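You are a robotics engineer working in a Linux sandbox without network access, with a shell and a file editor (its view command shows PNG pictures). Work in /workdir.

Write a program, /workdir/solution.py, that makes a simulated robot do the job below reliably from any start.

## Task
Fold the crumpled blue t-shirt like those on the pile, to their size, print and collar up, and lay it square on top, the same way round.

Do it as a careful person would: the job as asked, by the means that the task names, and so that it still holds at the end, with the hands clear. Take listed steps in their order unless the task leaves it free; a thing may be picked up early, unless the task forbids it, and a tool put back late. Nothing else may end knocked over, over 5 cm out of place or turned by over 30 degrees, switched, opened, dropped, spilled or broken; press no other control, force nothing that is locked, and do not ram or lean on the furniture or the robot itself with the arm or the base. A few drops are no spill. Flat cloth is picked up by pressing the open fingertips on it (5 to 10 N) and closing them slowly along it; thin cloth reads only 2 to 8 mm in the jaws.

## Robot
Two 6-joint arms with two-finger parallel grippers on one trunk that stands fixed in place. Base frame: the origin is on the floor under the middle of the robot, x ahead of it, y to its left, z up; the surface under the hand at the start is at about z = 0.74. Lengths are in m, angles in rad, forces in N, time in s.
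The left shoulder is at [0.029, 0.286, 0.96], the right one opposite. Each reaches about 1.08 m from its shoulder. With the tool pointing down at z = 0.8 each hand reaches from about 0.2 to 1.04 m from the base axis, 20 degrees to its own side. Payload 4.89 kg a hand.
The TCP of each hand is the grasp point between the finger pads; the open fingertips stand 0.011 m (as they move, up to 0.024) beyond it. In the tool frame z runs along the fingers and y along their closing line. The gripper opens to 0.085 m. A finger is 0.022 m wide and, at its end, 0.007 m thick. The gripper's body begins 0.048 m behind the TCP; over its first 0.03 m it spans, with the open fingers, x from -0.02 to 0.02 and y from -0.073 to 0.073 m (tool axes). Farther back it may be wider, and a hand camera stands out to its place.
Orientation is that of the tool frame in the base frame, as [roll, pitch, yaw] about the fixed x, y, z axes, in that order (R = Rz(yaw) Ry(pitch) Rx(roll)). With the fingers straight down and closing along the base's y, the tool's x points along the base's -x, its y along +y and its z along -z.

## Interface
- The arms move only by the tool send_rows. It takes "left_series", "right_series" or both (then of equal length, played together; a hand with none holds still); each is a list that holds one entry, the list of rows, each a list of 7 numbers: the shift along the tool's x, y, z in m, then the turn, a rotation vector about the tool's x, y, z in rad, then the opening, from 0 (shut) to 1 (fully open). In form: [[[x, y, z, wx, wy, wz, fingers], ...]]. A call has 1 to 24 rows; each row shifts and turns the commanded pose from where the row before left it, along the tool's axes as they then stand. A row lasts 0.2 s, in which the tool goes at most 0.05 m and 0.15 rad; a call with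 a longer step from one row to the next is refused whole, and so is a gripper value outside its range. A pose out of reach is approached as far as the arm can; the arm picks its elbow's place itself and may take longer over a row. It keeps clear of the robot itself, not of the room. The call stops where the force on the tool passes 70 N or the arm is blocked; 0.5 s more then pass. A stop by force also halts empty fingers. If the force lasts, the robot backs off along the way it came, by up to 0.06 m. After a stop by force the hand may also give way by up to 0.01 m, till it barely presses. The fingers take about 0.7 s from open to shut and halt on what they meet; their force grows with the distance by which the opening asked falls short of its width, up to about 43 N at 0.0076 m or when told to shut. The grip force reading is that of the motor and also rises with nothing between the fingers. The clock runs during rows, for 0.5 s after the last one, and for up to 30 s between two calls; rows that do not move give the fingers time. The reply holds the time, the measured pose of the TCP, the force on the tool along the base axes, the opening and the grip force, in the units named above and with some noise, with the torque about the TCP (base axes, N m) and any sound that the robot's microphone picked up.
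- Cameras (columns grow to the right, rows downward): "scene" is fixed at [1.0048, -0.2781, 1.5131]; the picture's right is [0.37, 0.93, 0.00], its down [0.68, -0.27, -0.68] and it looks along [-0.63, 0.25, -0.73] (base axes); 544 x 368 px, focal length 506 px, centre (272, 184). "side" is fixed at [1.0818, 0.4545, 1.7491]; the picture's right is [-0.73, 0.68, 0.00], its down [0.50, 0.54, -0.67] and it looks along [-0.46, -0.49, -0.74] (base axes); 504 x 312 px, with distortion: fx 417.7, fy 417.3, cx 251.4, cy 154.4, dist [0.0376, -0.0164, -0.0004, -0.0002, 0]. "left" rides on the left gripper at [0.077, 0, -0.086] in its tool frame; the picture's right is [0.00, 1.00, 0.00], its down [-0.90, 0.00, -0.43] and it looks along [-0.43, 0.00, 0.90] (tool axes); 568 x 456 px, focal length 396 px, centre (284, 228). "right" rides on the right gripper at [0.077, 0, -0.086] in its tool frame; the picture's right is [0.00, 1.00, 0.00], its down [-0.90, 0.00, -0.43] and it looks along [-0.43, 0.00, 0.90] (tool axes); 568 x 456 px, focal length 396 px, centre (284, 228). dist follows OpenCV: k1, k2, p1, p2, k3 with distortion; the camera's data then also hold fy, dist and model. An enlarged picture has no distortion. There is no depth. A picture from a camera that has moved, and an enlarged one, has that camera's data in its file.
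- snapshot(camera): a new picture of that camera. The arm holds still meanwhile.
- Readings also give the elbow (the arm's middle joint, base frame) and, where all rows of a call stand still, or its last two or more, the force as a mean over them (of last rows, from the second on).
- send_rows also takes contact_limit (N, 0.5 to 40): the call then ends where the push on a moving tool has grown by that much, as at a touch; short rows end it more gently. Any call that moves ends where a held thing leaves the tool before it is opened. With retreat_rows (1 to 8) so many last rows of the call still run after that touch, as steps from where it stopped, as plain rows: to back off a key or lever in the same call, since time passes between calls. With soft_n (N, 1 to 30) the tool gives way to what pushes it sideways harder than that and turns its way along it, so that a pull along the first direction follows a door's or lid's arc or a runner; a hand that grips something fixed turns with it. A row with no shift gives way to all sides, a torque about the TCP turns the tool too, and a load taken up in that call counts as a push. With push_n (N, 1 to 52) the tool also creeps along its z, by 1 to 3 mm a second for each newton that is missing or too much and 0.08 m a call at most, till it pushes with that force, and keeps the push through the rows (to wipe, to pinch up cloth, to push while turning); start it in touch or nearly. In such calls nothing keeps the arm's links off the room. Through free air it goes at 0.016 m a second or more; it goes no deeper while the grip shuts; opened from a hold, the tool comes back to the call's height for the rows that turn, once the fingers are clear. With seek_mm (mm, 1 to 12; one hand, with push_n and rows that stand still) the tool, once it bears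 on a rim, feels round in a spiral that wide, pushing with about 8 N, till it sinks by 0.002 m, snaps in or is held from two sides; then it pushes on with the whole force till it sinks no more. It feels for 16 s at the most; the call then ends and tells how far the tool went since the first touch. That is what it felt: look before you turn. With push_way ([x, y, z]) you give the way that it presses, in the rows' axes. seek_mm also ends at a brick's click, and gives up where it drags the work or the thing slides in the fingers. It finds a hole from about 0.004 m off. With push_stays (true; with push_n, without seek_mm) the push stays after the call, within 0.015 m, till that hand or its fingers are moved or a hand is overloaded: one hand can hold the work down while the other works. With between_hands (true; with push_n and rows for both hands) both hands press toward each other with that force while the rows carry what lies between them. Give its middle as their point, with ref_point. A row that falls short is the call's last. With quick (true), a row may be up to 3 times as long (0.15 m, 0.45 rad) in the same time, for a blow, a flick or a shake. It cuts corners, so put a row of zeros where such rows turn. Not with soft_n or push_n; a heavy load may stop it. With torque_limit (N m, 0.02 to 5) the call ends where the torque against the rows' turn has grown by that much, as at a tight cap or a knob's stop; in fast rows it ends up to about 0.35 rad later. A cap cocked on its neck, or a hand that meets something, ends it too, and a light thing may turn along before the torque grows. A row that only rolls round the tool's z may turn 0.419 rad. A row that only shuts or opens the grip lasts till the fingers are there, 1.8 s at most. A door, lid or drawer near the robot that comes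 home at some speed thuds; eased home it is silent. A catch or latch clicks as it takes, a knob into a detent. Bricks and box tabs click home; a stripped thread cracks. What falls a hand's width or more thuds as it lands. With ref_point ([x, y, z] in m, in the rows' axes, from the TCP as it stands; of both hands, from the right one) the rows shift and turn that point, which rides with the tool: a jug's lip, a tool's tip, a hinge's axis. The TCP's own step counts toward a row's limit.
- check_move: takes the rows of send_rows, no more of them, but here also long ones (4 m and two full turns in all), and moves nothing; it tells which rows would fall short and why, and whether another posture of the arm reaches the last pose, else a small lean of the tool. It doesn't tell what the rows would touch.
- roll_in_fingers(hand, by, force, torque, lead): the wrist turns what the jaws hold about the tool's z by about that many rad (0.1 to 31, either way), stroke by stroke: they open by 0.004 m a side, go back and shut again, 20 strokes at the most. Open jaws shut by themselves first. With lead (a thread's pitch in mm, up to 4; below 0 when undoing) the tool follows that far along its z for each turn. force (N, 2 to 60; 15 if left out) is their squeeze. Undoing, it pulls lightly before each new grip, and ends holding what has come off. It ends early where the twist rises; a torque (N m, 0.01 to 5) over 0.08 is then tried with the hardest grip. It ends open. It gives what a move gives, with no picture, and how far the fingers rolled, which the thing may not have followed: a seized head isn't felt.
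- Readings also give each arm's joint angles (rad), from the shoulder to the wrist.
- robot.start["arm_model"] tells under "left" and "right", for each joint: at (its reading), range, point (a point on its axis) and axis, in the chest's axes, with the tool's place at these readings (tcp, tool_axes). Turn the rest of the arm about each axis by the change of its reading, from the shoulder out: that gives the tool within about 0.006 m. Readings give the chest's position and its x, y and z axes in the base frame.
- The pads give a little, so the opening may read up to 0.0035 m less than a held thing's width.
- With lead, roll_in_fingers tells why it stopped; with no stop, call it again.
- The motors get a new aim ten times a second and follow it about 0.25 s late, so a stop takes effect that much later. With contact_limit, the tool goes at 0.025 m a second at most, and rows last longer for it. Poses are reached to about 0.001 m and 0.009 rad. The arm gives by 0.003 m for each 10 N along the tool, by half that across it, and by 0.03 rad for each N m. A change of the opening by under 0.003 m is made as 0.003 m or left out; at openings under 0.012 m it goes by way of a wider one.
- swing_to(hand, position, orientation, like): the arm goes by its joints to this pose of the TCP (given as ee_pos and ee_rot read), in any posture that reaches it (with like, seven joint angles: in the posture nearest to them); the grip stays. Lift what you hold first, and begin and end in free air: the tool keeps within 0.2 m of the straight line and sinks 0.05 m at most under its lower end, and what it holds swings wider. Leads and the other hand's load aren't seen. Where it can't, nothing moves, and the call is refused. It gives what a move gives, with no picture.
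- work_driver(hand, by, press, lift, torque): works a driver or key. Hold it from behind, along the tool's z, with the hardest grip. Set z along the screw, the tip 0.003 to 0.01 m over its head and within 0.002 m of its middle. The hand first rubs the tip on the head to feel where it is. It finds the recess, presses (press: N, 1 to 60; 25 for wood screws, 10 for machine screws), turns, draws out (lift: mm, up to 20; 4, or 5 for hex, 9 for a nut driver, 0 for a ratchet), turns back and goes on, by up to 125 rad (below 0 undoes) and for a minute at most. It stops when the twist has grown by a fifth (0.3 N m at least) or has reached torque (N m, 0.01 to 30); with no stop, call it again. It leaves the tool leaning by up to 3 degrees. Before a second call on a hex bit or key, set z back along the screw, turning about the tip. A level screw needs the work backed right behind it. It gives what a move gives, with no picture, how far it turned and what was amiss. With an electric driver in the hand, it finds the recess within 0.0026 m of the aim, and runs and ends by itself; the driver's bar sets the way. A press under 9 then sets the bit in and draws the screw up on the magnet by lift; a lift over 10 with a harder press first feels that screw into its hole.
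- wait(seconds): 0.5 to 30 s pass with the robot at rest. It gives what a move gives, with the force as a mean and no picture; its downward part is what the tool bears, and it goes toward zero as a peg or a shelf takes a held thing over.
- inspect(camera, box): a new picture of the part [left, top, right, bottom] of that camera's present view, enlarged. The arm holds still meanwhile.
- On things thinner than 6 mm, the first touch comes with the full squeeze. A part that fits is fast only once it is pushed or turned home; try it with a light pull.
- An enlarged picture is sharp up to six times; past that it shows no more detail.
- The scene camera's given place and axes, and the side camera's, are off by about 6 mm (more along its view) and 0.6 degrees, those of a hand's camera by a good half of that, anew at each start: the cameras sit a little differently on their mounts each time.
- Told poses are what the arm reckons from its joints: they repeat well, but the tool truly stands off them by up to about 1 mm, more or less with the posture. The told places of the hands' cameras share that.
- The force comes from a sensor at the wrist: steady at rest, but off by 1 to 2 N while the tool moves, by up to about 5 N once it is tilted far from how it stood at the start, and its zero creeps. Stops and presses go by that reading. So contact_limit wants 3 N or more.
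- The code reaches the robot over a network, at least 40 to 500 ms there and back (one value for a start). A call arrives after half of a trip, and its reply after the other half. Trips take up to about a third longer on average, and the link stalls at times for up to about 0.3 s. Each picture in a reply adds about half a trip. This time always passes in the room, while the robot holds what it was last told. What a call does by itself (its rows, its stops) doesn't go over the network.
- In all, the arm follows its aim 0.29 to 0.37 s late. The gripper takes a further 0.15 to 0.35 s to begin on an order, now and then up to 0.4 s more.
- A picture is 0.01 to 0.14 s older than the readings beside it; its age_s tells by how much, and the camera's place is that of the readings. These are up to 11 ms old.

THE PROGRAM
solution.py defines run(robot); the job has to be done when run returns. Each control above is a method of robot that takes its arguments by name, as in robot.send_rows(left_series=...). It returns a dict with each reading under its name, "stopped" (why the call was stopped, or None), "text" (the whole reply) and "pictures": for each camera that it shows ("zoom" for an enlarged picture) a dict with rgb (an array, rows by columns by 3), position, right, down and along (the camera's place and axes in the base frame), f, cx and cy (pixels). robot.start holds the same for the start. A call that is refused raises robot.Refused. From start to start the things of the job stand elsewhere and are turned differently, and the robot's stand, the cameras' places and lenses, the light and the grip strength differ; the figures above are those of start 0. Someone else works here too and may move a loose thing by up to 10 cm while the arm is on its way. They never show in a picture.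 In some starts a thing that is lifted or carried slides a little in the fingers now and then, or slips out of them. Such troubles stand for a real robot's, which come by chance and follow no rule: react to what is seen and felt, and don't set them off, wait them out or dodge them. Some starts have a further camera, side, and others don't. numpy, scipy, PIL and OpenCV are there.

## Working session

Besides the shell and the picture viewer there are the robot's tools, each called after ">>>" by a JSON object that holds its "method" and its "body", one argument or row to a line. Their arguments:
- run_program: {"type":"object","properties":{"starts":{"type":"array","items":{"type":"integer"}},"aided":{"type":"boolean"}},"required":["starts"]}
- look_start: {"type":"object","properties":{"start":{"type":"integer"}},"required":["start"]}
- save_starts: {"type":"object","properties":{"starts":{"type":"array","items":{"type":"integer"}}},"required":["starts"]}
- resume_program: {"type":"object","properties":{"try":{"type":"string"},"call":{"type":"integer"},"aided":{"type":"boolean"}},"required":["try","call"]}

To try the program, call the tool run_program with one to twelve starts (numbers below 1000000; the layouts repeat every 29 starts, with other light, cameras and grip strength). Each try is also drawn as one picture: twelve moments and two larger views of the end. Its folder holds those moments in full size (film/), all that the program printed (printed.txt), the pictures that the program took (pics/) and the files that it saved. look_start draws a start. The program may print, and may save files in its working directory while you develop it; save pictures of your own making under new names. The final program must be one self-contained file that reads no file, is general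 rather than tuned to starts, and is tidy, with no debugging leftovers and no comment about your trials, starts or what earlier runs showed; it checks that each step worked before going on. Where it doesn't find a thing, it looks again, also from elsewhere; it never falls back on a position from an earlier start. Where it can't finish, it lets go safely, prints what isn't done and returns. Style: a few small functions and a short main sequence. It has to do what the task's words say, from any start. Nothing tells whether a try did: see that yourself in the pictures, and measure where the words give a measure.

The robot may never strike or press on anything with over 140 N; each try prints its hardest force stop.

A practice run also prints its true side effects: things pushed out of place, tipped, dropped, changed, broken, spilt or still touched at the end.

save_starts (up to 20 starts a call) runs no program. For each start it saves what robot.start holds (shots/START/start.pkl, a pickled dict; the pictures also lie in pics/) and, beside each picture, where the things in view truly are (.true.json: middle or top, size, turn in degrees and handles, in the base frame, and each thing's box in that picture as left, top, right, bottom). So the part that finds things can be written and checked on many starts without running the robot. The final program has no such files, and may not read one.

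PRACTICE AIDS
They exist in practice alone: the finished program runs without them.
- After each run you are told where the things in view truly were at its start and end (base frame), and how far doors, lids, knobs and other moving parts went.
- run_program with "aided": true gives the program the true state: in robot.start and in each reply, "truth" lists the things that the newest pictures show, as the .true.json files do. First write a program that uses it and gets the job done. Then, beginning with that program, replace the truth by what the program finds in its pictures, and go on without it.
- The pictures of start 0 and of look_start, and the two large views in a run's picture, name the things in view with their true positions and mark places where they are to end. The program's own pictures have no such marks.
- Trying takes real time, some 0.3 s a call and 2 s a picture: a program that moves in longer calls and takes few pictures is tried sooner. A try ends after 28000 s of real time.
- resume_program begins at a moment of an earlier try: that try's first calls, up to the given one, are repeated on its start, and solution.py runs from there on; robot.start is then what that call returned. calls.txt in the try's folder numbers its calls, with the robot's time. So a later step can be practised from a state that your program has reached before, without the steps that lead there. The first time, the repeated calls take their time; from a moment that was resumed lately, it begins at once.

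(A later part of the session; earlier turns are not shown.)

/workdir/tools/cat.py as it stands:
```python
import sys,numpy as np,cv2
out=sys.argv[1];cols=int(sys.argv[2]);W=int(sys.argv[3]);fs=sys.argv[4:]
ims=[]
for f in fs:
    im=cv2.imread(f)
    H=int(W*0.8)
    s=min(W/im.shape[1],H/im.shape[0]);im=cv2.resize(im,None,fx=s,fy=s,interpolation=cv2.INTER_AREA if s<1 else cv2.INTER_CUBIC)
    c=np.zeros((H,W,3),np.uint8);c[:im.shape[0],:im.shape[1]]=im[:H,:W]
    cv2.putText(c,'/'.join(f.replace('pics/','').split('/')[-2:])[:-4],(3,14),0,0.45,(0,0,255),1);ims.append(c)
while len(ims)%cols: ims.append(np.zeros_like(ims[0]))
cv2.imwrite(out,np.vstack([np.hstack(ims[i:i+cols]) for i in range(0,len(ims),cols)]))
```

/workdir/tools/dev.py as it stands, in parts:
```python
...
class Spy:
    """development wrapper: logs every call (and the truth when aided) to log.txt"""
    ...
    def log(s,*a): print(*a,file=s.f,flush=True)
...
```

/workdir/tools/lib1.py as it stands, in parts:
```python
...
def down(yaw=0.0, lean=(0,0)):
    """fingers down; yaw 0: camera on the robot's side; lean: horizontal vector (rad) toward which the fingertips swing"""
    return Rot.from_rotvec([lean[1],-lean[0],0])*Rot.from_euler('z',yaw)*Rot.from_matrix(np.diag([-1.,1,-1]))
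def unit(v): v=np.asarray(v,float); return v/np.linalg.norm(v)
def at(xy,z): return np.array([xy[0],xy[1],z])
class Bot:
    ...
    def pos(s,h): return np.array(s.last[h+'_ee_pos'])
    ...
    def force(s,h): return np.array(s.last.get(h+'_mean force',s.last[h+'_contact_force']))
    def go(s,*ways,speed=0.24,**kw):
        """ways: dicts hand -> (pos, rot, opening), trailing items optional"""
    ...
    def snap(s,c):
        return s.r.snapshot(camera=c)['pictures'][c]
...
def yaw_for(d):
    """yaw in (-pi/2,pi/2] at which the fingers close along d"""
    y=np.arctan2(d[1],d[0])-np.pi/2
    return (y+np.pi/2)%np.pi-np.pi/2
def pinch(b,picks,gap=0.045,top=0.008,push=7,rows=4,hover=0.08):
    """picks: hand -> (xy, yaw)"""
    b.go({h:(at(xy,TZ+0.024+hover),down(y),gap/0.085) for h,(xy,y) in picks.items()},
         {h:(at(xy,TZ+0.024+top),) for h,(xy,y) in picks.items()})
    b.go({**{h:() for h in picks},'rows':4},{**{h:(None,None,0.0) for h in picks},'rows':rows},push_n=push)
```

```bash
cd /workdir; ls runs | tail -6; grep variant runs/006*/log.txt; cat runs/006_start0/log.txt | cut -c1-260
```

```text
006_start0
006_start11
006_start12
006_start15
006_start20
006_start24
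runs/006_start0/log.txt:variant 1
runs/006_start11/log.txt:variant 0
runs/006_start12/log.txt:variant 1
runs/006_start15/log.txt:variant 2
runs/006_start20/log.txt:variant 1
runs/006_start24/log.txt:variant 2
      truth own [[0.547, -0.086, 0.746], [0.567, -0.036, 0.742], [0.613, -0.088, 0.741], [0.579, 0.088, 0.747]] neck [0.634, -0.013, 0.742] open 0.2 top 0.82 {}
variant 1
#1 t=1.5 real=1/1 send_rows [4]   R [0.55, -0.4495, 1.1002] F[-0.2, -0.5, -0.3] gap 0.0852 0.1
      truth own [[0.547, -0.086, 0.746], [0.567, -0.036, 0.742], [0.613, -0.088, 0.741], [0.579, 0.088, 0.747]] neck [0.634, -0.013, 0.742] open 0.2 top 0.82 {}
#2 t=4.8 real=3/4 send_rows [13]   L [0.5802, 0.0732, 0.7713] F[0.1, 0.1, 0.1] gap 0.0451 0.1
      truth own [[0.547, -0.086, 0.746], [0.567, -0.036, 0.742], [0.613, -0.088, 0.741], [0.579, 0.088, 0.747]] neck [0.634, -0.013, 0.742] open 0.2 top 0.82 {}
#3 t=7.8 real=16/20 send_rows [6] {'push_n': 7}  L [0.5811, 0.0732, 0.7659] F[-1.2, 1.0, 7.4] gap 0.0029 42.8
      truth own [[0.547, -0.085, 0.746], [0.567, -0.036, 0.742], [0.613, -0.088, 0.741], [0.58, 0.088, 0.758]] neck [0.634, -0.013, 0.742] open 0.2 top 0.82 {}
#4 t=None real=2/22 snapshot  {'camera': 'left'}  
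      note taken
      truth own [[0.547, -0.085, 0.746], [0.567, -0.036, 0.742], [0.613, -0.088, 0.741], [0.58, 0.088, 0.758]] neck [0.634, -0.013, 0.742] open 0.2 top 0.82 {}
#5 t=13.4 real=42/64 send_rows [24]   L [0.6197, 0.0941, 1.557] F[0.8, -1.8, -1.0] gap 0.0029 43.1 | R [0.4869, -0.4224, 1.0683] F[-1.3, 0.8, 0.0] gap 0.0852 0.1
      truth own [[0.686, 0.079, 1.186], [0.625, 0.096, 1.025], [0.711, 0.106, 1.08], [0.618, 0.095, 1.541]] neck [0.608, 0.16, 1.333] open 0.13 top 1.57 {}
#6 t=15.0 real=9/73 send_rows [4]   L [0.6196, 0.0944, 1.557] F[1.0, -1.8, -1.6] gap 0.0029 42.8 | R [0.4503, -0.406, 1.0504] F[-2.7, -0.3, 0.5] gap 0.0852 0.0
      truth own [[0.687, 0.079, 1.186], [0.623, 0.084, 1.025], [0.708, 0.105, 1.08], [0.618, 0.095, 1.541]] neck [0.603, 0.155, 1.332] open 0.13 top 1.57 {}
#7 t=None real=1/74 snapshot  {'camera': 'scene'}  
      note taken
      truth own [[0.686, 0.08, 1.185], [0.625, 0.081, 1.025], [0.705, 0.105, 1.079], [0.618, 0.095, 1.541]] neck [0.604, 0.156, 1.333] open 0.13 top 1.569 {}
#8 t=None real=1/76 snapshot  {'camera': 'side'}  
      note taken
      truth own [[0.683, 0.082, 1.185], [0.627, 0.076, 1.025], [0.7, 0.106, 1.079], [0.618, 0.095, 1.541]] neck [0.603, 0.157, 1.333] open 0.13 top 1.57 {}
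#9 t=None real=2/77 snapshot  {'camera': 'right'}  
      note taken
      truth own [[0.68, 0.084, 1.184], [0.629, 0.074, 1.025], [0.694, 0.108, 1.078], [0.618, 0.095, 1.541]] neck [0.601, 0.158, 1.334] open 0.13 top 1.569 {}
#10 t=19.9 real=27/104 send_rows [14]   L [0.6195, 0.4427, 1.1011] F[-0.1, 0.0, -0.3] gap 0.0029 42.5 | R [0.5688, 0.0247, 1.1969] F[-0.1, -2.1, -1.2] gap 0.0852 0.1
      truth own [[0.689, 0.381, 0.745], [0.605, 0.292, 0.741], [0.703, 0.315, 0.741], [0.607, 0.443, 1.091]] neck [0.602, 0.493, 0.847] open 0.2 top 1.096 {}
#11 t=None real=2/106 snapshot  {'camera': 'right'}  
      note taken
      truth own [[0.689, 0.381, 0.745], [0.605, 0.292, 0.741], [0.703, 0.315, 0.741], [0.607, 0.443, 1.091]] neck [0.601, 0.493, 0.847] open 0.2 top 1.096 {}
#12 t=None real=2/108 snapshot  {'camera': 'scene'}  
      note taken
      truth own [[0.689, 0.381, 0.745], [0.605, 0.292, 0.741], [0.703, 0.315, 0.741], [0.607, 0.443, 1.091]] neck [0.6, 0.494, 0.847] open 0.2 top 1.096 {}
#13 t=None real=2/110 snapshot  {'camera': 'side'}  
      note taken
      truth own [[0.689, 0.381, 0.745], [0.605, 0.292, 0.741], [0.703, 0.315, 0.741], [0.607, 0.443, 1.091]] neck [0.6, 0.493, 0.847] open 0.2 top 1.096 {}
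#14 t=22.7 real=13/122 send_rows [13]   R [0.6529, 0.2318, 0.9558] F[-0.1, -0.8, -0.9] gap 0.0564 0.2
      note right hand out of reach, approached as far as the arm can: row 8 (row 8: joint 3 at its end (1 is at the shoulder); short by 0.023 m and 0.052 rad)
      truth own [[0.689, 0.381, 0.745], [0.605, 0.292, 0.741], [0.703, 0.315, 0.741], [0.607, 0.444, 1.09]] neck [0.6, 0.493, 0.847] open 0.2 top 1.096 {}
#15 t=25.6 real=12/135 send_rows [6] {'push_n': 7}  R [0.6514, 0.2323, 0.9398] F[-0.1, -0.5, -0.8] gap 0.0 32.5
      truth own [[0.689, 0.381, 0.745], [0.605, 0.292, 0.741], [0.703, 0.315, 0.741], [0.607, 0.444, 1.091]] neck [0.601, 0.494, 0.847] open 0.2 top 1.096 {}
#16 t=None real=1/136 snapshot  {'camera': 'right'}  
      note taken
      truth own [[0.689, 0.381, 0.745], [0.605, 0.292, 0.741], [0.703, 0.315, 0.741], [0.607, 0.444, 1.091]] neck [0.601, 0.494, 0.847] open 0.2 top 1.096 {}
#17 t=30.8 real=25/162 send_rows [17]   L [0.5506, 0.445, 1.2489] F[0.0, 0.9, -0.8] gap 0.0029 42.5 | R [0.5502, -0.1568, 1.2483] F[-0.1, -0.1, -0.9] gap 0.0 32.3
      truth own [[0.601, 0.463, 0.849], [0.579, 0.322, 0.742], [0.587, 0.49, 0.744], [0.536, 0.446, 1.241]] neck [0.504, 0.469, 0.991] open 0.17 top 1.243 {}
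#18 t=None real=1/163 snapshot  {'camera': 'scene'}  
      note taken
      truth own [[0.602, 0.462, 0.85], [0.579, 0.322, 0.742], [0.587, 0.49, 0.744], [0.536, 0.446, 1.241]] neck [0.504, 0.468, 0.991] open 0.17 top 1.243 {}
#19 t=None real=1/164 snapshot  {'camera': 'side'}  
      note taken
      truth own [[0.603, 0.46, 0.849], [0.579, 0.322, 0.742], [0.587, 0.49, 0.744], [0.536, 0.446, 1.241]] neck [0.505, 0.469, 0.991] open 0.16 top 1.243 {}
#20 t=32.4 real=6/170 send_rows [3]   L [0.5502, 0.4637, 1.2504] F[0.0, -0.1, -0.8] gap 0.0029 42.7 | R [0.5501, -0.176, 1.25] F[-0.2, -0.3, -0.5] gap 0.0 31.5
      truth own [[0.606, 0.486, 0.851], [0.578, 0.331, 0.742], [0.594, 0.511, 0.745], [0.535, 0.464, 1.242]] neck [0.504, 0.492, 0.993] open 0.17 top 1.245 {}
#21 t=33.8 real=7/177 send_rows [3]   L [0.5498, 0.4795, 1.25] F[0.0, 0.0, -0.8] gap 0.0029 43.1 | R [0.5496, -0.1907, 1.25] F[0.6, -0.1, -0.2] gap 0.0 31.8
      truth own [[0.606, 0.495, 0.851], [0.578, 0.342, 0.742], [0.594, 0.525, 0.744], [0.535, 0.48, 1.242]] neck [0.505, 0.512, 0.993] open 0.16 top 1.244 {}
#22 t=35.1 real=6/183 send_rows [3]   L [0.55, 0.4937, 1.2498] F[-0.1, 0.3, -0.4] gap 0.0029 43.1 | R [0.5501, -0.2069, 1.2498] F[0.1, -0.3, -0.1] gap 0.0 32.0
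      truth own [[0.606, 0.508, 0.85], [0.574, 0.354, 0.742], [0.595, 0.537, 0.744], [0.535, 0.494, 1.242]] neck [0.506, 0.526, 0.992] open 0.16 top 1.244 {}
#23 t=36.4 real=6/189 send_rows [3]   L [0.5504, 0.5087, 1.2495] F[-0.1, 0.0, -0.3] gap 0.0029 43.1 | R [0.5502, -0.2207, 1.2509] F[0.0, 0.3, -0.7] gap 0.0 31.5
      truth own [[0.608, 0.523, 0.851], [0.571, 0.369, 0.742], [0.596, 0.553, 0.744], [0.536, 0.509, 1.242]] neck [0.506, 0.542, 0.992] open 0.16 top 1.244 {}
#24 t=37.7 real=7/197 send_rows [3]   L [0.5498, 0.524, 1.2502] F[0.4, 0.0, -0.9] gap 0.0029 43.2 | R [0.5498, -0.2363, 1.2495] F[-0.1, -0.4, 0.1] gap 0.0 31.9
      truth own [[0.607, 0.538, 0.851], [0.568, 0.385, 0.742], [0.596, 0.568, 0.744], [0.535, 0.525, 1.242]] neck [0.505, 0.558, 0.993] open 0.16 top 1.244 {}
#25 t=39.0 real=6/203 send_rows [3]   L [0.5498, 0.5395, 1.2499] F[-0.1, 0.1, -0.5] gap 0.0029 43.1 | R [0.5508, -0.2507, 1.25] F[-0.7, -0.8, -0.5] gap 0.0 32.0
      truth own [[0.608, 0.552, 0.851], [0.566, 0.4, 0.742], [0.597, 0.583, 0.744], [0.535, 0.54, 1.242]] neck [0.506, 0.574, 0.993] open 0.16 top 1.244 {}
#26 t=40.4 real=6/209 send_rows [3]   L [0.5499, 0.5535, 1.2507] F[0.1, -0.1, -0.7] gap 0.0029 42.2 | R [0.5492, -0.2658, 1.2499] F[0.1, -0.4, -0.6] gap 0.0 31.9
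      truth own [[0.608, 0.564, 0.851], [0.564, 0.414, 0.742], [0.597, 0.596, 0.744], [0.536, 0.554, 1.243]] neck [0.506, 0.588, 0.993] open 0.16 top 1.245 {}
#27 t=41.7 real=6/215 send_rows [3]   L [0.55, 0.5696, 1.2491] F[-0.1, -0.2, -0.4] gap 0.0029 43.1 | R [0.5506, -0.2812, 1.2499] F[-0.4, 0.1, -0.1] gap 0.0 31.8
      truth own [[0.609, 0.582, 0.85], [0.564, 0.43, 0.742], [0.598, 0.613, 0.743], [0.535, 0.57, 1.241]] neck [0.506, 0.604, 0.992] open 0.16 top 1.243 {}
#28 t=None real=1/216 snapshot  {'camera': 'scene'}  
      note taken
      truth own [[0.609, 0.581, 0.85], [0.564, 0.43, 0.742], [0.598, 0.612, 0.743], [0.535, 0.57, 1.241]] neck [0.508, 0.604, 0.991] open 0.16 top 1.243 {}
#29 t=None real=2/218 snapshot  {'camera': 'side'}  
      note taken
      truth own [[0.609, 0.577, 0.85], [0.563, 0.43, 0.742], [0.598, 0.611, 0.743], [0.535, 0.57, 1.241]] neck [0.508, 0.604, 0.991] open 0.16 top 1.244 {}
#30 t=45.9 real=25/243 send_rows [15]   L [0.8778, 0.5598, 0.7785] F[-0.4, -0.1, 0.4] gap 0.0029 42.5 | R [0.8799, -0.2718, 0.7795] F[0.0, -1.0, -0.1] gap 0.0 32.1
      truth own [[0.572, 0.586, 0.748], [0.613, 0.43, 0.742], [0.613, 0.615, 0.741], [0.864, 0.561, 0.771]] neck [0.669, 0.563, 0.786] open 0.29 top 0.814 {}
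#31 t=None real=1/244 snapshot  {'camera': 'scene'}  
      note taken
      truth own [[0.572, 0.586, 0.748], [0.613, 0.43, 0.742], [0.613, 0.615, 0.741], [0.863, 0.561, 0.772]] neck [0.668, 0.563, 0.786] open 0.29 top 0.813 {}
#32 t=None real=2/246 snapshot  {'camera': 'side'}  
      note taken
      truth own [[0.572, 0.586, 0.748], [0.613, 0.43, 0.742], [0.613, 0.615, 0.741], [0.864, 0.561, 0.772]] neck [0.668, 0.563, 0.786] open 0.29 top 0.813 {}
#33 t=50.3 real=12/258 send_rows [17]   L [0.5528, 0.3427, 1.3518] F[0.4, 1.3, -0.8] gap 0.0828 0.0 | R [0.5491, -0.0556, 1.35] F[0.0, -0.2, -0.9] gap 0.0852 0.0
      truth own [[0.572, 0.586, 0.748], [0.613, 0.43, 0.742], [0.613, 0.615, 0.741], [0.905, 0.577, 0.783]] neck [0.665, 0.561, 0.783] open 0.29 top 0.813 {}
#34 t=None real=1/258 snapshot  {'camera': 'left'}  
      note taken
      truth own [[0.572, 0.586, 0.748], [0.613, 0.43, 0.742], [0.613, 0.615, 0.741], [0.905, 0.577, 0.783]] neck [0.665, 0.561, 0.783] open 0.29 top 0.813 {}
#35 t=None real=1/259 snapshot  {'camera': 'right'}  
      note taken
      truth own [[0.572, 0.586, 0.748], [0.613, 0.43, 0.742], [0.613, 0.615, 0.741], [0.905, 0.577, 0.783]] neck [0.665, 0.561, 0.783] open 0.29 top 0.813 {}
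#36 t=None real=0/259 snapshot  {'camera': 'scene'}  
      note taken
      truth own [[0.572, 0.586, 0.748], [0.613, 0.43, 0.742], [0.613, 0.615, 0.741], [0.905, 0.577, 0.783]] neck [0.665, 0.561, 0.783] open 0.29 top 0.813 {}
#37 t=None real=1/260 snapshot  {'camera': 'side'}  
      note taken
      truth own [[0.572, 0.586, 0.748], [0.613, 0.43, 0.742], [0.613, 0.615, 0.741], [0.905, 0.577, 0.783]] neck [0.665, 0.561, 0.783] open 0.29 top 0.813 {}
```

```bash
cd /workdir; cat > tools/lg.py <<'E'
import sys,re
L=open(sys.argv[1]+'/log.txt').read().split('\n')
tr='-t' in sys.argv
lo=int(sys.argv[2]) if len(sys.argv)>2 and sys.argv[2].isdigit() else 0
hi=int(sys.argv[3]) if len(sys.argv)>3 and sys.argv[3].isdigit() else 9999
skip=False;n=0
for l in L:
    if l.startswith('#'):
        n=int(l[1:].split()[0]); skip='snapshot' in l or 'check_move' in l or 'inspect' in l
    elif not l.startswith('      '): skip=False
    if skip or not lo<=n<=hi: continue
    if 'truth own' in l and not tr: continue
    l=re.sub(r'(\d\.\d{3})\d',r'\1',l).replace(', ',',').replace('send_rows','').replace('      ',' ').replace('  ',' ')
    print(l[:300])
E
python tools/lg.py runs/006_start11 -t; ls runs/006_start11/pics/*.png | xargs -n1 basename | tr '\n' ' '; cd runs/006_start11/pics;  python /workdir/tools/cat.py /workdir/view/a.png 5 380 $(ls *.png | tail -n +5)
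```

```text
 truth own [[0.562,-0.066,0.746],[0.604,-0.032,0.742],[0.618,-0.1,0.741],[0.674,0.071,0.747]] neck [0.673,-0.045,0.742] open 0.2 top 0.82 {}
variant 0
#1 t=1.8 real=1/1 [5]  R [0.549,-0.449,1.099] F[0.8,0.2,0.0] gap 0.085 0.0
 truth own [[0.562,-0.066,0.746],[0.604,-0.032,0.742],[0.618,-0.1,0.741],[0.674,0.071,0.747]] neck [0.673,-0.045,0.742] open 0.2 top 0.82 {}
#2 t=4.0 real=5/6 [7]  L [0.668,0.058,0.772] F[0.3,-0.1,1.4] gap 0.044 0.0
 truth own [[0.562,-0.066,0.746],[0.604,-0.032,0.742],[0.618,-0.1,0.741],[0.672,0.069,0.747]] neck [0.673,-0.045,0.742] open 0.2 top 0.821 {}
#3 t=17.1 real=84/90 [8] {'push_n': 7} L [0.668,0.057,0.767] F[0.7,-1.1,7.1] gap 0.002 6.7
 truth own [[0.563,-0.063,0.745],[0.604,-0.032,0.742],[0.618,-0.099,0.741],[0.666,0.059,0.747]] neck [0.678,-0.042,0.742] open 0.2 top 0.82 {}
#5 t=22.9 real=37/129 [24]  L [0.623,0.084,1.557] F[-1.3,0.8,-1.2] gap 0.002 6.5 | R [0.486,-0.428,1.069] F[1.0,0.6,0.8] gap 0.085 0.0
 truth own [[0.62,0.141,1.145],[0.618,0.075,0.981],[0.66,0.104,1.033],[0.639,0.085,1.544]] neck [0.618,0.16,1.292] open 0.11 top 1.552 {}
#6 t=24.5 real=6/135 [4]  L [0.623,0.084,1.557] F[-1.1,0.5,-1.7] gap 0.002 6.8 | R [0.450,-0.416,1.050] F[1.5,0.1,1.7] gap 0.085 0.1
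 truth own [[0.625,0.142,1.145],[0.614,0.076,0.981],[0.661,0.099,1.033],[0.639,0.085,1.544]] neck [0.624,0.162,1.291] open 0.12 top 1.552 {}
#10 t=28.8 real=16/156 [14]  L [0.619,0.435,1.100] F[-0.2,-0.1,0.1] gap 0.002 7.2 | R [0.569,0.016,1.199] F[-0.3,0.4,0.1] gap 0.085 0.2
 truth own [[0.645,0.409,0.741],[0.567,0.2,0.742],[0.647,0.27,0.741],[0.621,0.435,1.079]] neck [0.669,0.446,0.806] open 0.23 top 1.086 {}
#14 t=32.4 real=13/174 [11]  R [0.569,0.217,0.772] F[0.6,0.4,0.7] gap 0.044 0.0
 truth own [[0.645,0.409,0.741],[0.567,0.2,0.742],[0.647,0.27,0.741],[0.621,0.435,1.08]] neck [0.668,0.451,0.806] open 0.23 top 1.086 {}
#15 t=41.0 real=50/223 [8] {'push_n': 7} R [0.569,0.218,0.767] F[0.5,0.6,7.5] gap 0.004 11.5
 truth own [[0.644,0.408,0.742],[0.573,0.217,0.741],[0.645,0.269,0.741],[0.621,0.435,1.08]] neck [0.668,0.45,0.806] open 0.23 top 1.086 {}
#17 t=45.3 real=22/247 [17]  L [0.550,0.432,1.250] F[-0.2,-3.3,-0.7] gap 0.002 7.3 | R [0.546,-0.163,1.248] F[0.5,3.9,0.2] gap 0.004 12.0
 truth own [[0.507,0.057,1.055],[0.551,-0.164,1.223],[0.59,0.005,0.92],[0.55,0.429,1.23]] neck [0.569,0.262,1.001] open 0.24 top 1.246 {}
#20 t=47.7 real=11/261 [3]  L [0.550,0.454,1.250] F[0.4,-7.4,-0.4] gap 0.002 6.6 | R [0.549,-0.183,1.250] F[0.2,7.6,-0.4] gap 0.003 34.7
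 truth own [[0.503,0.051,1.08],[0.554,-0.184,1.224],[0.595,0.0,0.944],[0.55,0.446,1.226]] neck [0.567,0.258,1.014] open 0.24 top 1.248 {}
#23 t=51.9 real=17/281 [15]  L [0.881,0.449,0.781] F[-0.2,-5.3,0.4] gap 0.002 6.7 | R [0.882,-0.179,0.782] F[0.6,5.8,1.1] gap 0.003 35.3
 truth own [[0.734,0.056,0.768],[0.887,-0.18,0.756],[0.733,0.005,0.741],[0.88,0.442,0.757]] neck [0.719,0.249,0.743] open 0.48 top 0.78 {}
#26 t=53.3 real=6/289 [16] STOP:stopped in row 3 (left hand): the force on the tool passed its limit at 70 N (the readings are from after the stop); the commanded pose is now the measured one L [0.880,0.448,0.780] F[0.2,0.3,0.0] gap 0.032 1.6 | R [0.881,-0.178,0.780] F[0.5,-0.2,0.3] gap 0.045 0.0
 note stops so far: 1,the hardest at 70 N / stopped in row 3 (left hand): the force on the tool passed its limit at 70 N (the readings are from after the stop); the commanded pose is now the measured one
 truth own [[0.723,0.026,0.764],[0.881,-0.209,0.751],[0.721,-0.022,0.741],[0.895,0.248,0.751]] neck [0.758,0.229,0.744] open 0.49 top 0.778 {}

000_left.png 000_right.png 000_scene.png 000_side.png 005_left.png 009_scene.png 010_side.png 011_right.png 013_right.png 014_scene.png 015_side.png 019_right.png 021_scene.png 022_side.png 024_scene.png 025_side.png 027_scene.png 028_side.png 030_left.png 031_right.png 032_scene.png 033_side.png 
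```

View /workdir/view/a.png

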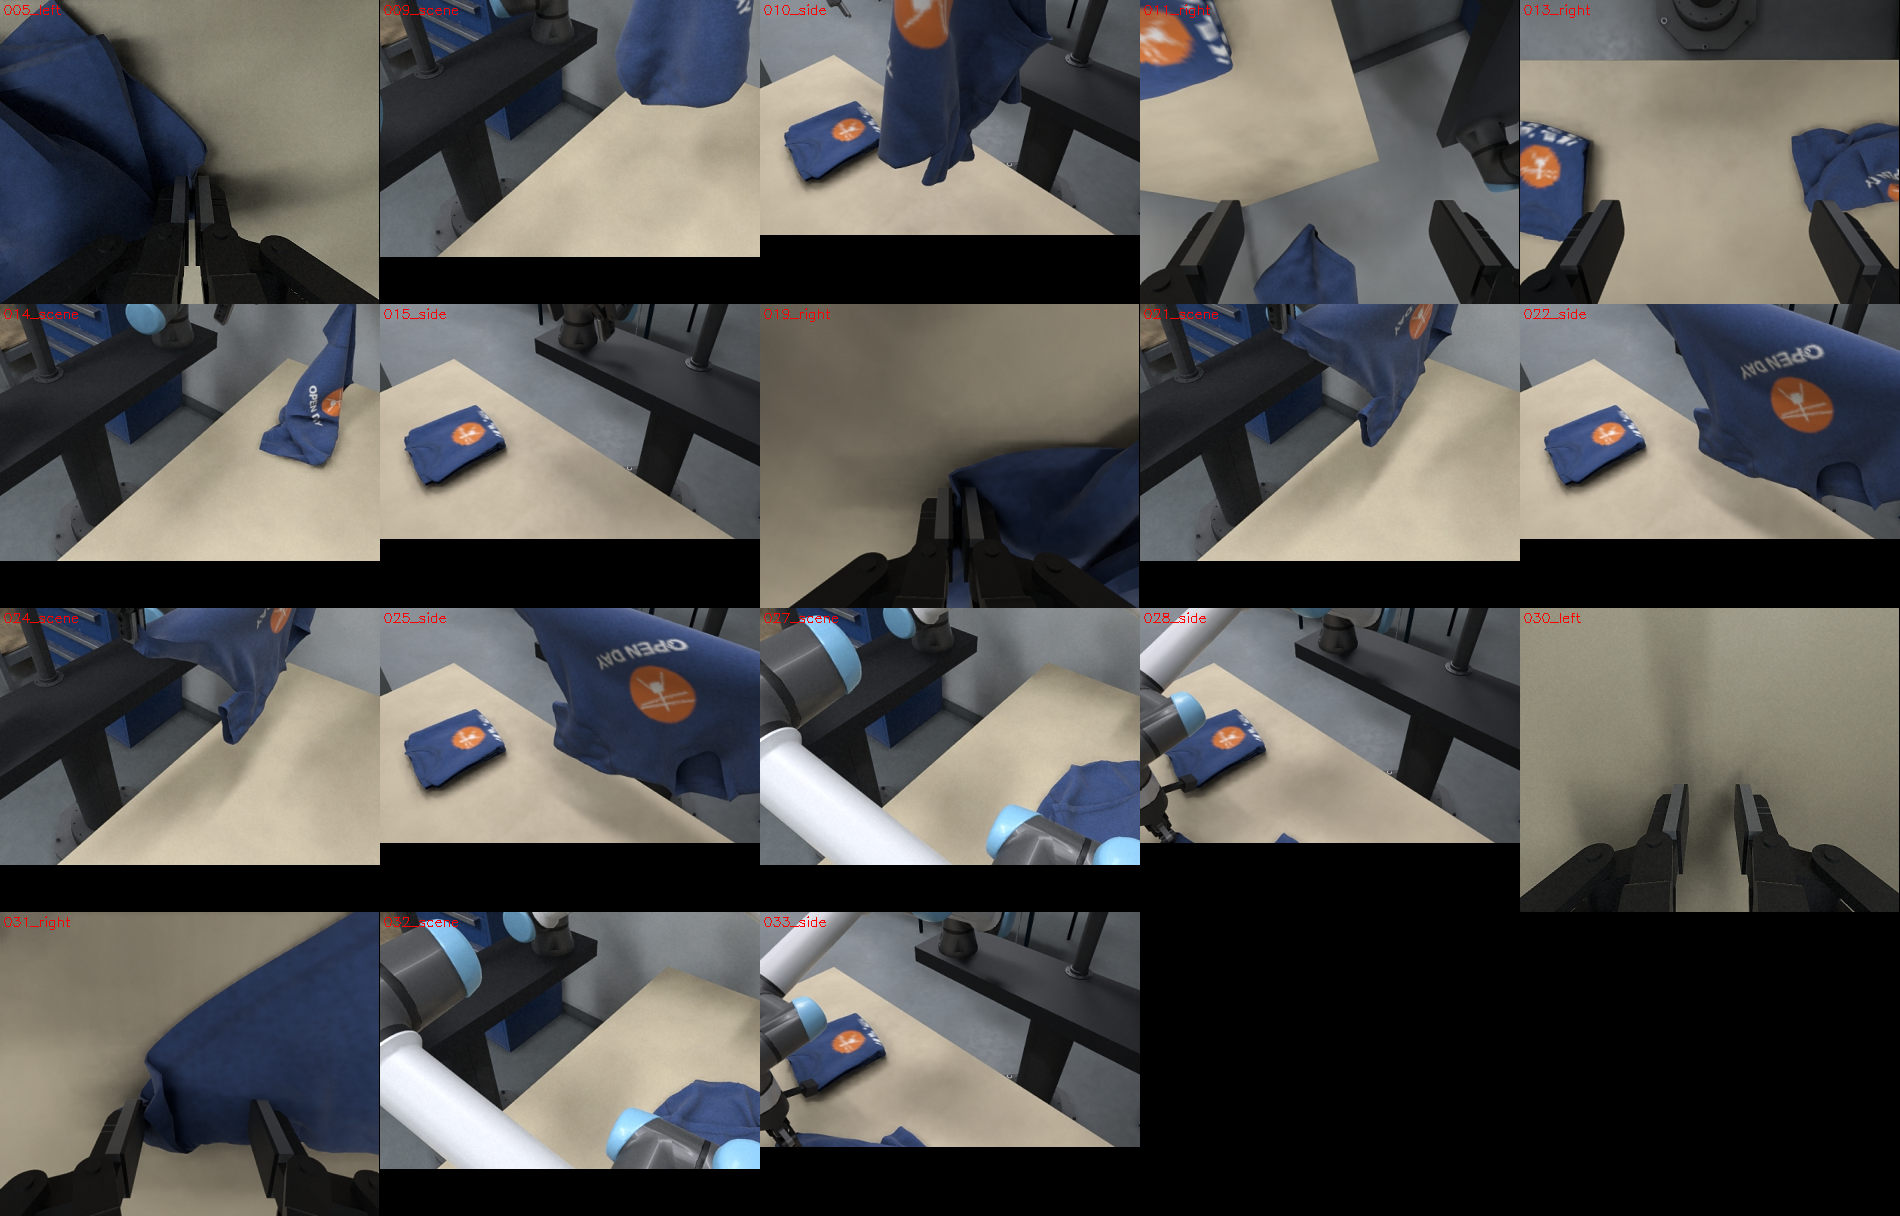

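```bash
cd /workdir; python - <<'E'
s=open('tools/lib1.py').read()
s=s.replace("push=7,rows=4","push=7,rows=2").replace("'rows':4},{**","'rows':3},{**")
open('tools/lib1.py','w').write(s)
E
cat tools/lib1.py tools/dev.py > solution.py; cat >> solution.py <<'E'
def cams(b):
    b.snap('scene'); b.snap('side')
def stretch(b,half,c,z,top):
    for half in np.arange(half,top,0.012):
        b.go({'left':([c[0],c[1]+half,z],),'right':([c[0],c[1]-half,z],)},{'left':(),'right':(),'rows':2})
        if b.force('right')[1]-b.force('left')[1]>3: break
    return half
def run(robot):
    robot=Spy(robot); b=Bot(robot)
    pile=[t for t in robot.start['truth'] if 'size' in t][0]
    th=robot.truth; c=np.array(th['centre'][:2]); tip=np.array(th['own_corners'][3][:2])
    m=pile['centre'][1]+0.46; x0=min(c[0]-0.17,0.43)
    v=int(round(b.pos('left')[0]*1e4))%2
    robot.log('variant',v,m,x0)
    out=unit(tip-c); perp=lambda d:np.array([-d[1],d[0]])
    b.go({'right':([0.55,-0.45,1.1],down())})
    pinch(b,{'left':(tip-out*0.015,yaw_for(perp(out)))})
    x=0.6
    b.go({'left':(at(b.pos('left'),0.95),)},{'left':([x,m-0.2,1.38],down(0,(0.5,-0.3)))},{'left':(),'rows':2})
    b.go({'left':([x,m-0.2,1.32],)},{'left':([x,m+0.15,1.10],down()),'right':([x-0.05,m-0.22,1.1],down(0,(-0.3,0)))})
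    p=b.snap('right')
    own=np.array(robot.truth['own_corners']); far=own[1][:2]
    out=unit(far-b.pos('left')[:2])
    pinch(b,{'right':(far-out*0.018,yaw_for(perp(out)))})
    b.snap('right')
    xs=x0+0.33
    b.go({'right':(at(b.pos('right'),0.85),)},{'left':([xs,m+0.26,1.12],down()),'right':([xs,m-0.26,1.12],down())})
    half=stretch(b,0.27,(xs,m),1.12,0.33)-0.012
    cams(b)
    two=lambda x,z,g=None,dh=0:{'left':([x,m+half+dh,z],None,g),'right':([x,m-half-dh,z],None,g)}
    b.go(two(xs,1.06),two(x0+0.1,0.82),two(x0+0.05,0.785,None,-0.01))
    b.go({'right':(None,None,0.6)})
    b.go({'right':(at(b.pos('right'),0.9),None,1)},{'right':([x0+0.15,m-0.12,1.25],down(0,(-0.1,0)))})
    b.snap('right');cams(b)
    own=np.array(robot.truth['own_corners']); far=own[2][:2]
    out=unit(far-np.array(robot.truth['centre'][:2]))
    pinch(b,{'right':(far-out*0.018,yaw_for(perp(out)))})
    b.snap('right')
    xs=x0+0.1 if v else x0+0.42
    b.go({'right':(at(b.pos('right'),0.9),),'left':(at(b.pos('left'),0.9),)},{'left':([xs,m+0.22,1.22],down(0,(0.3,0))),'right':([xs,m-0.22,1.22],down(0,(0.3,0.2)))})
    half=stretch(b,0.24,(xs,m),1.22,0.3)-0.012
    cams(b)
    if v: b.go(two(x0-0.02,1.1),two(x0+0.3,0.85),{'left':([x0+0.44,m+half,0.78],down()),'right':([x0+0.44,m-half,0.78],down())})
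    else: b.go(two(xs,1.15),two(x0+0.15,0.85),{'left':([x0+0.05,m+half,0.78],down()),'right':([x0+0.05,m-half,0.78],down())})
    b.go({'right':(None,None,0.6),'left':(None,None,0.6)})
    b.go({'right':(at(b.pos('right'),0.9),None,1),'left':(at(b.pos('left'),0.9),None,1)},{'left':([x0+0.2,m+0.05,1.3],down(0,(-0.2,0))),'right':([x0+0.1,m-0.35,1.3],down())})
    b.snap('left');b.snap('right');cams(b)
E
```

```text
(no output)
```

>>> {"method": "run_program", "body": {
  "starts": [0,11,16,18,13,24],
  "aided": true
}}

```text
start 0: the program ran to its end; ended at 76 s after 34 calls; force stops 0; side effects: none; picture: runs/007_start0/film.png
truly, at the start (base frame, m): blue t-shirt middle [0.599, -0.056, 0.766], its own corners (two of the hem, then the upper outer ends) [[0.547, -0.086, 0.746], [0.567, -0.036, 0.742], [0.613, -0.088, 0.741], [0.579, 0.088, 0.747]], the middle of its top edge [0.634, -0.013, 0.742], 20% lying open; folded blue t-shirt middle [0.606, -0.32, 0.771], turned -93.0 degrees; folded blue t-shirt middle [0.603, -0.331, 0.75], turned -96.0 degrees
truly, at the end (base frame, m): blue t-shirt middle [0.759, 0.141, 0.748], its own corners (two of the hem, then the upper outer ends) [[0.581, 0.255, 0.742], [0.547, -0.029, 0.742], [0.883, -0.095, 0.747], [0.868, 0.393, 0.76]], the middle of its top edge [0.8, 0.157, 0.746], 71% lying open

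start 11: the program ran to its end; ended at 63 s after 33 calls; force stops 0; side effects: none; picture: runs/007_start11/film.png
truly, at the start (base frame, m): blue t-shirt middle [0.621, -0.065, 0.766], its own corners (two of the hem, then the upper outer ends) [[0.562, -0.066, 0.746], [0.604, -0.032, 0.742], [0.618, -0.1, 0.741], [0.674, 0.071, 0.747]], the middle of its top edge [0.673, -0.045, 0.742], 20% lying open; folded blue t-shirt middle [0.665, -0.344, 0.771], turned -101.0 degrees; folded blue t-shirt middle [0.662, -0.358, 0.75], turned -103.0 degrees
truly, at the end (base frame, m): blue t-shirt middle [0.767, 0.087, 0.747], its own corners (two of the hem, then the upper outer ends) [[0.544, 0.232, 0.742], [0.551, -0.103, 0.75], [0.891, -0.11, 0.743], [0.874, 0.352, 0.763]], the middle of its top edge [0.761, 0.11, 0.742], 66% lying open

start 16: the program ran to its end; ended at 64 s after 33 calls; force stops 0; side effects: none; picture: runs/007_start16/film.png
truly, at the start (base frame, m): blue t-shirt middle [0.464, -0.023, 0.766], its own corners (two of the hem, then the upper outer ends) [[0.415, -0.056, 0.746], [0.431, -0.005, 0.742], [0.48, -0.054, 0.741], [0.434, 0.12, 0.747]], the middle of its top edge [0.496, 0.023, 0.742], 20% lying open; folded blue t-shirt middle [0.53, -0.34, 0.771], turned -92.0 degrees; folded blue t-shirt middle [0.527, -0.351, 0.75], turned -95.0 degrees
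truly, at the end (base frame, m): blue t-shirt middle [0.432, 0.086, 0.746], its own corners (two of the hem, then the upper outer ends) [[0.662, 0.206, 0.742], [0.624, -0.117, 0.743], [0.349, -0.124, 0.755], [0.334, 0.367, 0.748]], the middle of its top edge [0.43, 0.112, 0.746], 69% lying open

start 18: the program ran to its end; ended at 70 s after 34 calls; force stops 0; side effects: none; picture: runs/007_start18/film.png
truly, at the start (base frame, m): blue t-shirt middle [0.661, -0.042, 0.766], its own corners (two of the hem, then the upper outer ends) [[0.604, -0.057, 0.746], [0.637, -0.014, 0.742], [0.666, -0.076, 0.741], [0.681, 0.103, 0.747]], the middle of its top edge [0.707, -0.009, 0.742], 20% lying open; folded blue t-shirt middle [0.61, -0.28, 0.771], turned -96.0 degrees; folded blue t-shirt middle [0.607, -0.293, 0.75], turned -99.0 degrees
truly, at the end (base frame, m): blue t-shirt middle [0.537, 0.172, 0.747], its own corners (two of the hem, then the upper outer ends) [[0.748, 0.346, 0.752], [0.766, 0.012, 0.749], [0.481, -0.066, 0.765], [0.462, 0.438, 0.741]], the middle of its top edge [0.528, 0.193, 0.746], 67% lying open

start 13: the program ran to its end; ended at 73 s after 34 calls; force stops 0; side effects: none; picture: runs/007_start13/film.png
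truly, at the start (base frame, m): blue t-shirt middle [0.546, 0.04, 0.766], its own corners (two of the hem, then the upper outer ends) [[0.5, 0.001, 0.746], [0.511, 0.054, 0.742], [0.565, 0.011, 0.741], [0.501, 0.179, 0.747]], the middle of its top edge [0.573, 0.088, 0.742], 20% lying open; folded blue t-shirt middle [0.548, -0.422, 0.771], turned -107.0 degrees; folded blue t-shirt middle [0.544, -0.43, 0.75], turned -110.0 degrees
truly, at the end (base frame, m): blue t-shirt middle [0.521, 0.021, 0.746], its own corners (two of the hem, then the upper outer ends) [[0.773, 0.135, 0.742], [0.715, -0.192, 0.752], [0.41, -0.217, 0.76], [0.419, 0.299, 0.749]], the middle of its top edge [0.505, 0.043, 0.746], 72% lying open

start 24: the program ran to its end; ended at 75 s after 33 calls; force stops 0; side effects: none; picture: runs/007_start24/film.png
truly, at the start (base frame, m): blue t-shirt middle [0.534, -0.08, 0.766], its own corners (two of the hem, then the upper outer ends) [[0.483, -0.111, 0.746], [0.502, -0.061, 0.742], [0.548, -0.112, 0.741], [0.511, 0.064, 0.747]], the middle of its top edge [0.568, -0.036, 0.742], 20% lying open; folded blue t-shirt middle [0.6, -0.321, 0.771], turned -92.0 degrees; folded blue t-shirt middle [0.598, -0.331, 0.75], turned -94.0 degrees
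truly, at the end (base frame, m): blue t-shirt middle [0.507, 0.104, 0.746], its own corners (two of the hem, then the upper outer ends) [[0.751, 0.222, 0.742], [0.695, -0.107, 0.742], [0.42, -0.101, 0.768], [0.408, 0.383, 0.745]], the middle of its top edge [0.508, 0.129, 0.746], 70% lying open
```

```bash
cd /workdir; grep -E "variant|note [^t]" runs/007*/log.txt | cut -c1-220; python tools/cat.py view/a.png 4 470 $(for d in runs/007*; do ls $d/pics/*right.png | tail -3 | head -1; ls $d/pics/*left.png | tail -1; done)
```

```text
runs/007_start0/log.txt:variant 1 0.14 0.42899999999999994
runs/007_start11/log.txt:variant 1 0.11600000000000005 0.43
runs/007_start13/log.txt:variant 0 0.038000000000000034 0.376
runs/007_start16/log.txt:variant 0 0.12 0.29400000000000004
runs/007_start18/log.txt:variant 0 0.18 0.43
runs/007_start18/log.txt:      note right hand out of reach, approached as far as the arm can: row 14 (row 14: joint 3 at its end (1 is at the shoulder); short by 0.011 m and 0.017 rad)
runs/007_start24/log.txt:variant 0 0.139 0.364
```

View /workdir/view/a.png

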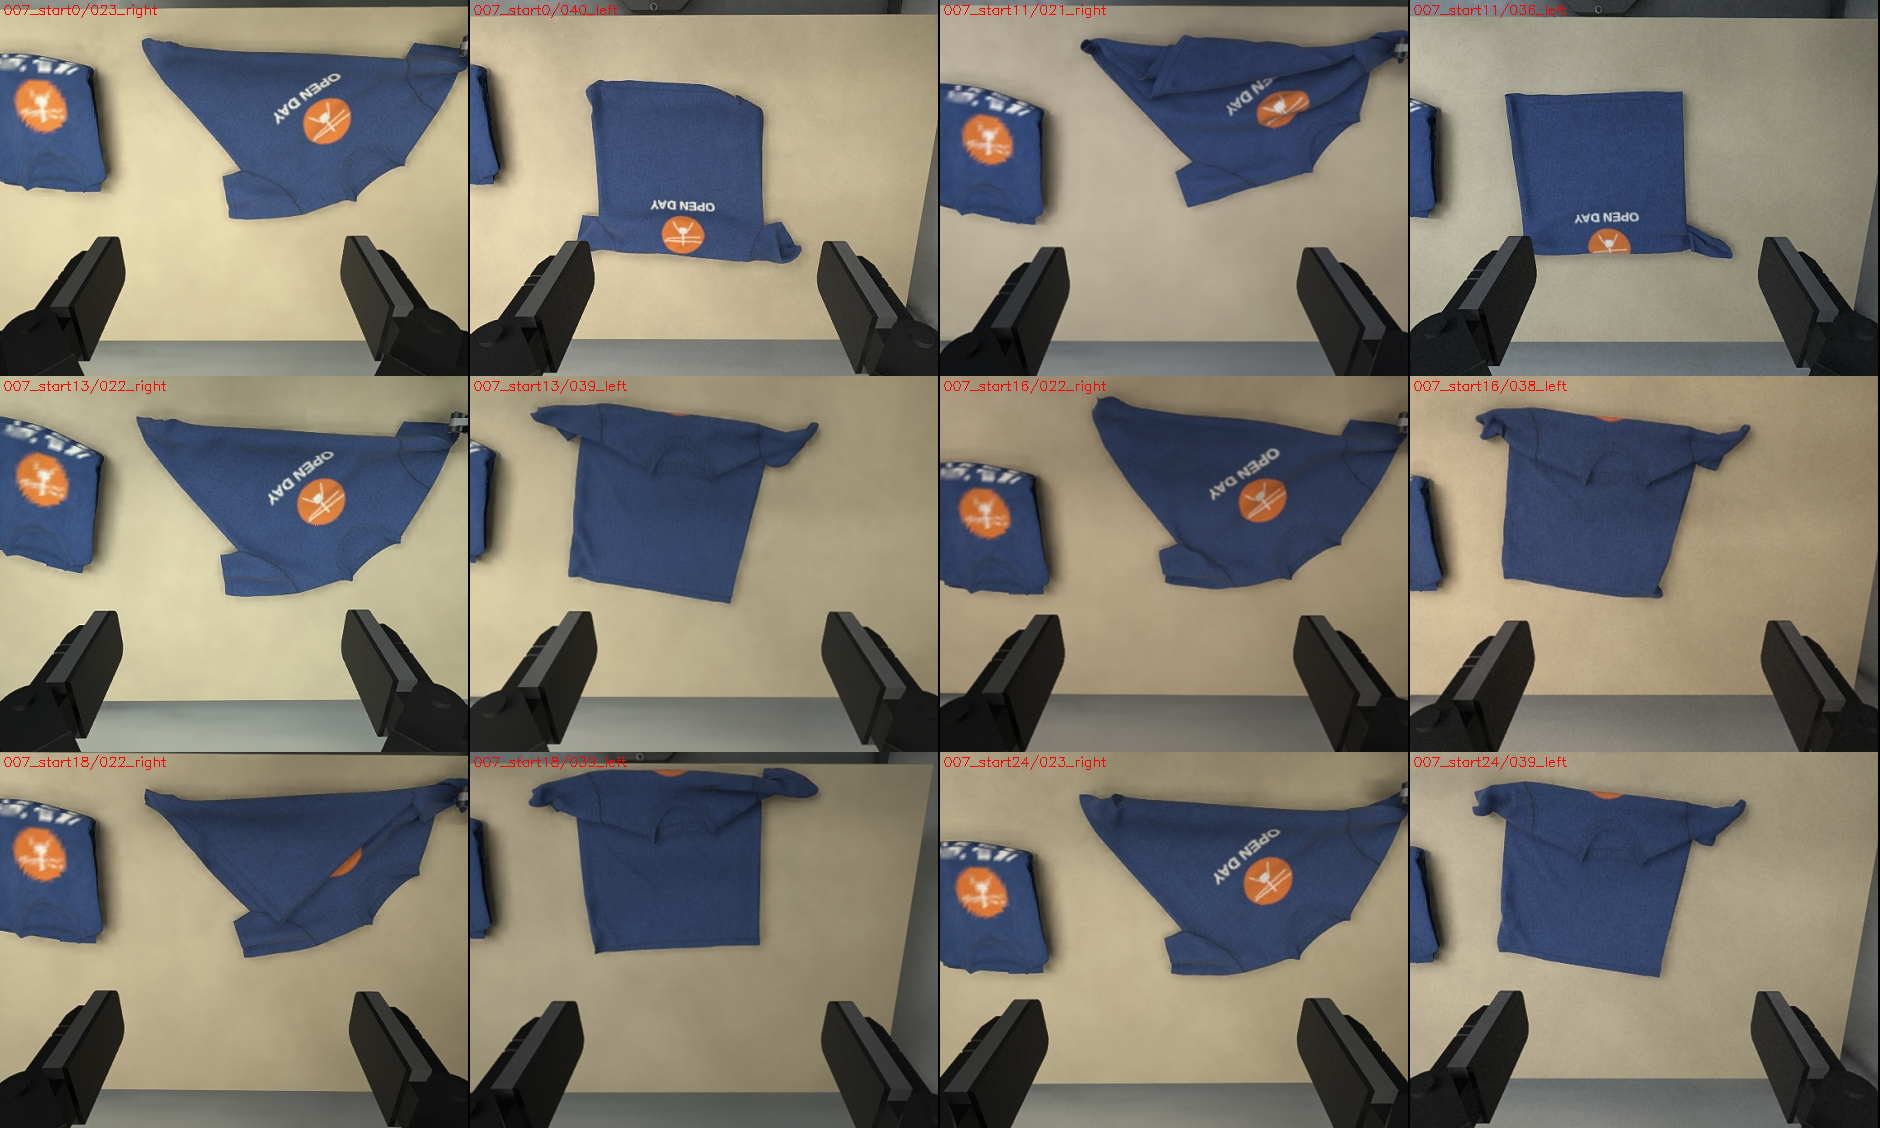

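```bash
cd /workdir; python tools/lg.py runs/007_start16 | cut -c1-200; tail -3 runs/007_start16/calls.txt; tail -3 runs/007_start13/calls.txt
cat tools/lib1.py tools/dev.py > solution.py; cat >> solution.py <<'E'
def cams(b):
    b.snap('scene'); b.snap('side')
def stretch(b,half,c,z,top):
    for half in np.arange(half,top,0.008):
        b.go({'left':([c[0],c[1]+half,z],),'right':([c[0],c[1]-half,z],)},{'left':(),'right':(),'rows':2})
        if b.force('right')[1]-b.force('left')[1]>2: break
    return half
def run(robot):
    robot=Spy(robot)
    robot.start=robot.wait(seconds=0.5)
    b=Bot(robot); b.snap('left')
    own=np.array(robot.truth['own_corners'])[:,:2]
    u=unit(own[0]-own[1]); dn=unit(own[0]+own[1]-own[2]-own[3])
    x0=own[2:,0].min()-0.04; m=own[:,1].mean()+0.03
    pinch(b,{'left':(own[0]-0.014*u-0.016*dn,yaw_for(dn)),'right':(own[1]+0.014*u-0.016*dn,yaw_for(dn))})
    b.snap('left'); b.snap('right')
    xs=x0+0.1
    b.go({'right':(at(b.pos('right'),0.9),),'left':(at(b.pos('left'),0.9),)},{'left':([xs,m+0.14,1.28],down(np.pi/2*np.sign(yaw_for(dn)),(0.2,0))),'right':([xs,m-0.14,1.28],down(np.pi/2*np.sign(yaw_for(dn)),(0.2,0.1)))})
    half=stretch(b,0.148,(xs,m),1.28,0.19)-0.008
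    cams(b)
    two=lambda x,z,g=None,dh=0:{'left':([x,m+half+dh,z],None,g),'right':([x,m-half-dh,z],None,g)}
    R=down(np.pi/2*np.sign(yaw_for(dn)),(0.3,0))
    b.go(two(x0+0.03,1.22),two(x0+0.12,1.06),{'left':([x0+0.42,m+half,0.81],R),'right':([x0+0.42,m-half,0.81],R)},two(x0+0.52,0.78))
    b.go({'right':(None,None,0.5),'left':(None,None,0.5)})
    b.go({'right':(at(b.pos('right')+[0.02,0,0],0.88),None,1),'left':(at(b.pos('left')+[0.02,0,0],0.88),None,1)},{'left':([x0+0.28,m,1.33],down(0,(-0.25,0))),'right':([x0+0.1,m-0.45,1.3],down())})
    b.snap('left');b.snap('right');cams(b)
E
```

```text
variant 0 0.12 0.2940000000000004
#1 t=1.3 real=1/1 [3]  R [0.549,-0.450,1.100] F[0.1,-0.3,0.3] gap 0.085 0.0
#2 t=4.4 real=3/4 [12]  L [0.436,0.105,0.771] F[0.9,-0.4,0.5] gap 0.045 0.1
#3 t=11.6 real=33/37 [5] {'push_n': 7} L [0.436,0.105,0.766] F[0.6,-0.7,7.3] gap 0.003 9.1
#4 t=15.8 real=25/62 [17]  L [0.598,-0.078,1.377] F[0.8,-0.7,-2.2] gap 0.003 9.2
#5 t=19.6 real=21/83 [11]  L [0.600,0.269,1.101] F[0.6,-0.2,-0.4] gap 0.003 9.1 | R [0.549,-0.099,1.099] F[-1.1,-0.1,1.4] gap 0.085 0.0
#7 t=22.9 real=16/100 [13]  R [0.564,0.035,0.772] F[-0.2,-0.7,0.7] gap 0.045 0.0
#8 t=29.9 real=35/135 [5] {'push_n': 7} R [0.565,0.034,0.768] F[1.3,-0.6,6.9] gap 0.004 4.6
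#10 t=34.1 real=22/158 [13]  L [0.623,0.379,1.120] F[0.5,-1.1,-0.8] gap 0.003 10.4 | R [0.624,-0.137,1.117] F[-0.1,1.3,-0.4] gap 0.003 3.5
#11 t=35.4 real=6/164 [3]  L [0.624,0.390,1.119] F[0.1,-2.6,-0.3] gap 0.004 9.9 | R [0.623,-0.149,1.120] F[0.2,2.4,-0.5] gap 0.004 4.0
#14 t=38.4 real=16/182 [11]  L [0.344,0.367,0.785] F[1.4,-0.6,-0.3] gap 0.003 9.2 | R [0.342,-0.129,0.786] F[0.4,-0.1,0.7] gap 0.003 4.1
#15 t=39.9 real=7/188 [1]  R [0.343,-0.129,0.786] F[0.2,-0.2,0.7] gap 0.050 0.1
#16 t=43.1 real=16/204 [12]  R [0.443,0.000,1.249] F[-0.9,-0.4,-0.2] gap 0.084 0.0
#20 t=46.4 real=16/224 [12]  R [0.610,0.003,0.771] F[-0.2,0.3,0.6] gap 0.045 0.0
#21 t=49.9 real=23/248 [5] {'push_n': 7} R [0.611,0.003,0.768] F[-1.5,-0.2,6.4] gap 0.004 25.8
#23 t=53.6 real=26/276 [14]  L [0.714,0.340,1.219] F[1.0,-2.0,-0.3] gap 0.003 9.1 | R [0.713,-0.101,1.216] F[-0.2,1.1,-1.2] gap 0.004 25.1
#24 t=55.5 real=11/287 [3]  L [0.714,0.359,1.22] F[1.0,-2.5,-0.3] gap 0.003 25.8 | R [0.713,-0.119,1.220] F[-0.4,3.3,-1.7] gap 0.004 25.9
#27 t=59.1 real=22/311 [14]  L [0.343,0.349,0.780] F[0.2,-1.2,-0.4] gap 0.003 25.7 | R [0.342,-0.110,0.781] F[0.2,1.2,0.4] gap 0.004 25.3
#28 t=60.7 real=9/321 [1]  L [0.344,0.349,0.780] F[0.7,-0.9,-0.4] gap 0.051 0.1 | R [0.342,-0.111,0.781] F[0.1,-0.2,-0.6] gap 0.051 0.1
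#29 t=64.1 real=7/328 [13]  L [0.492,0.171,1.299] F[0.3,0.0,-0.8] gap 0.085 0.0 | R [0.394,-0.227,1.299] F[-0.9,0.2,0.9] gap 0.085 0.1

31 64.3 s snapshot
32 64.3 s snapshot
33 64.4 s snapshot
32 71.4 s snapshot
33 72.1 s snapshot
34 72.7 s snapshot
```

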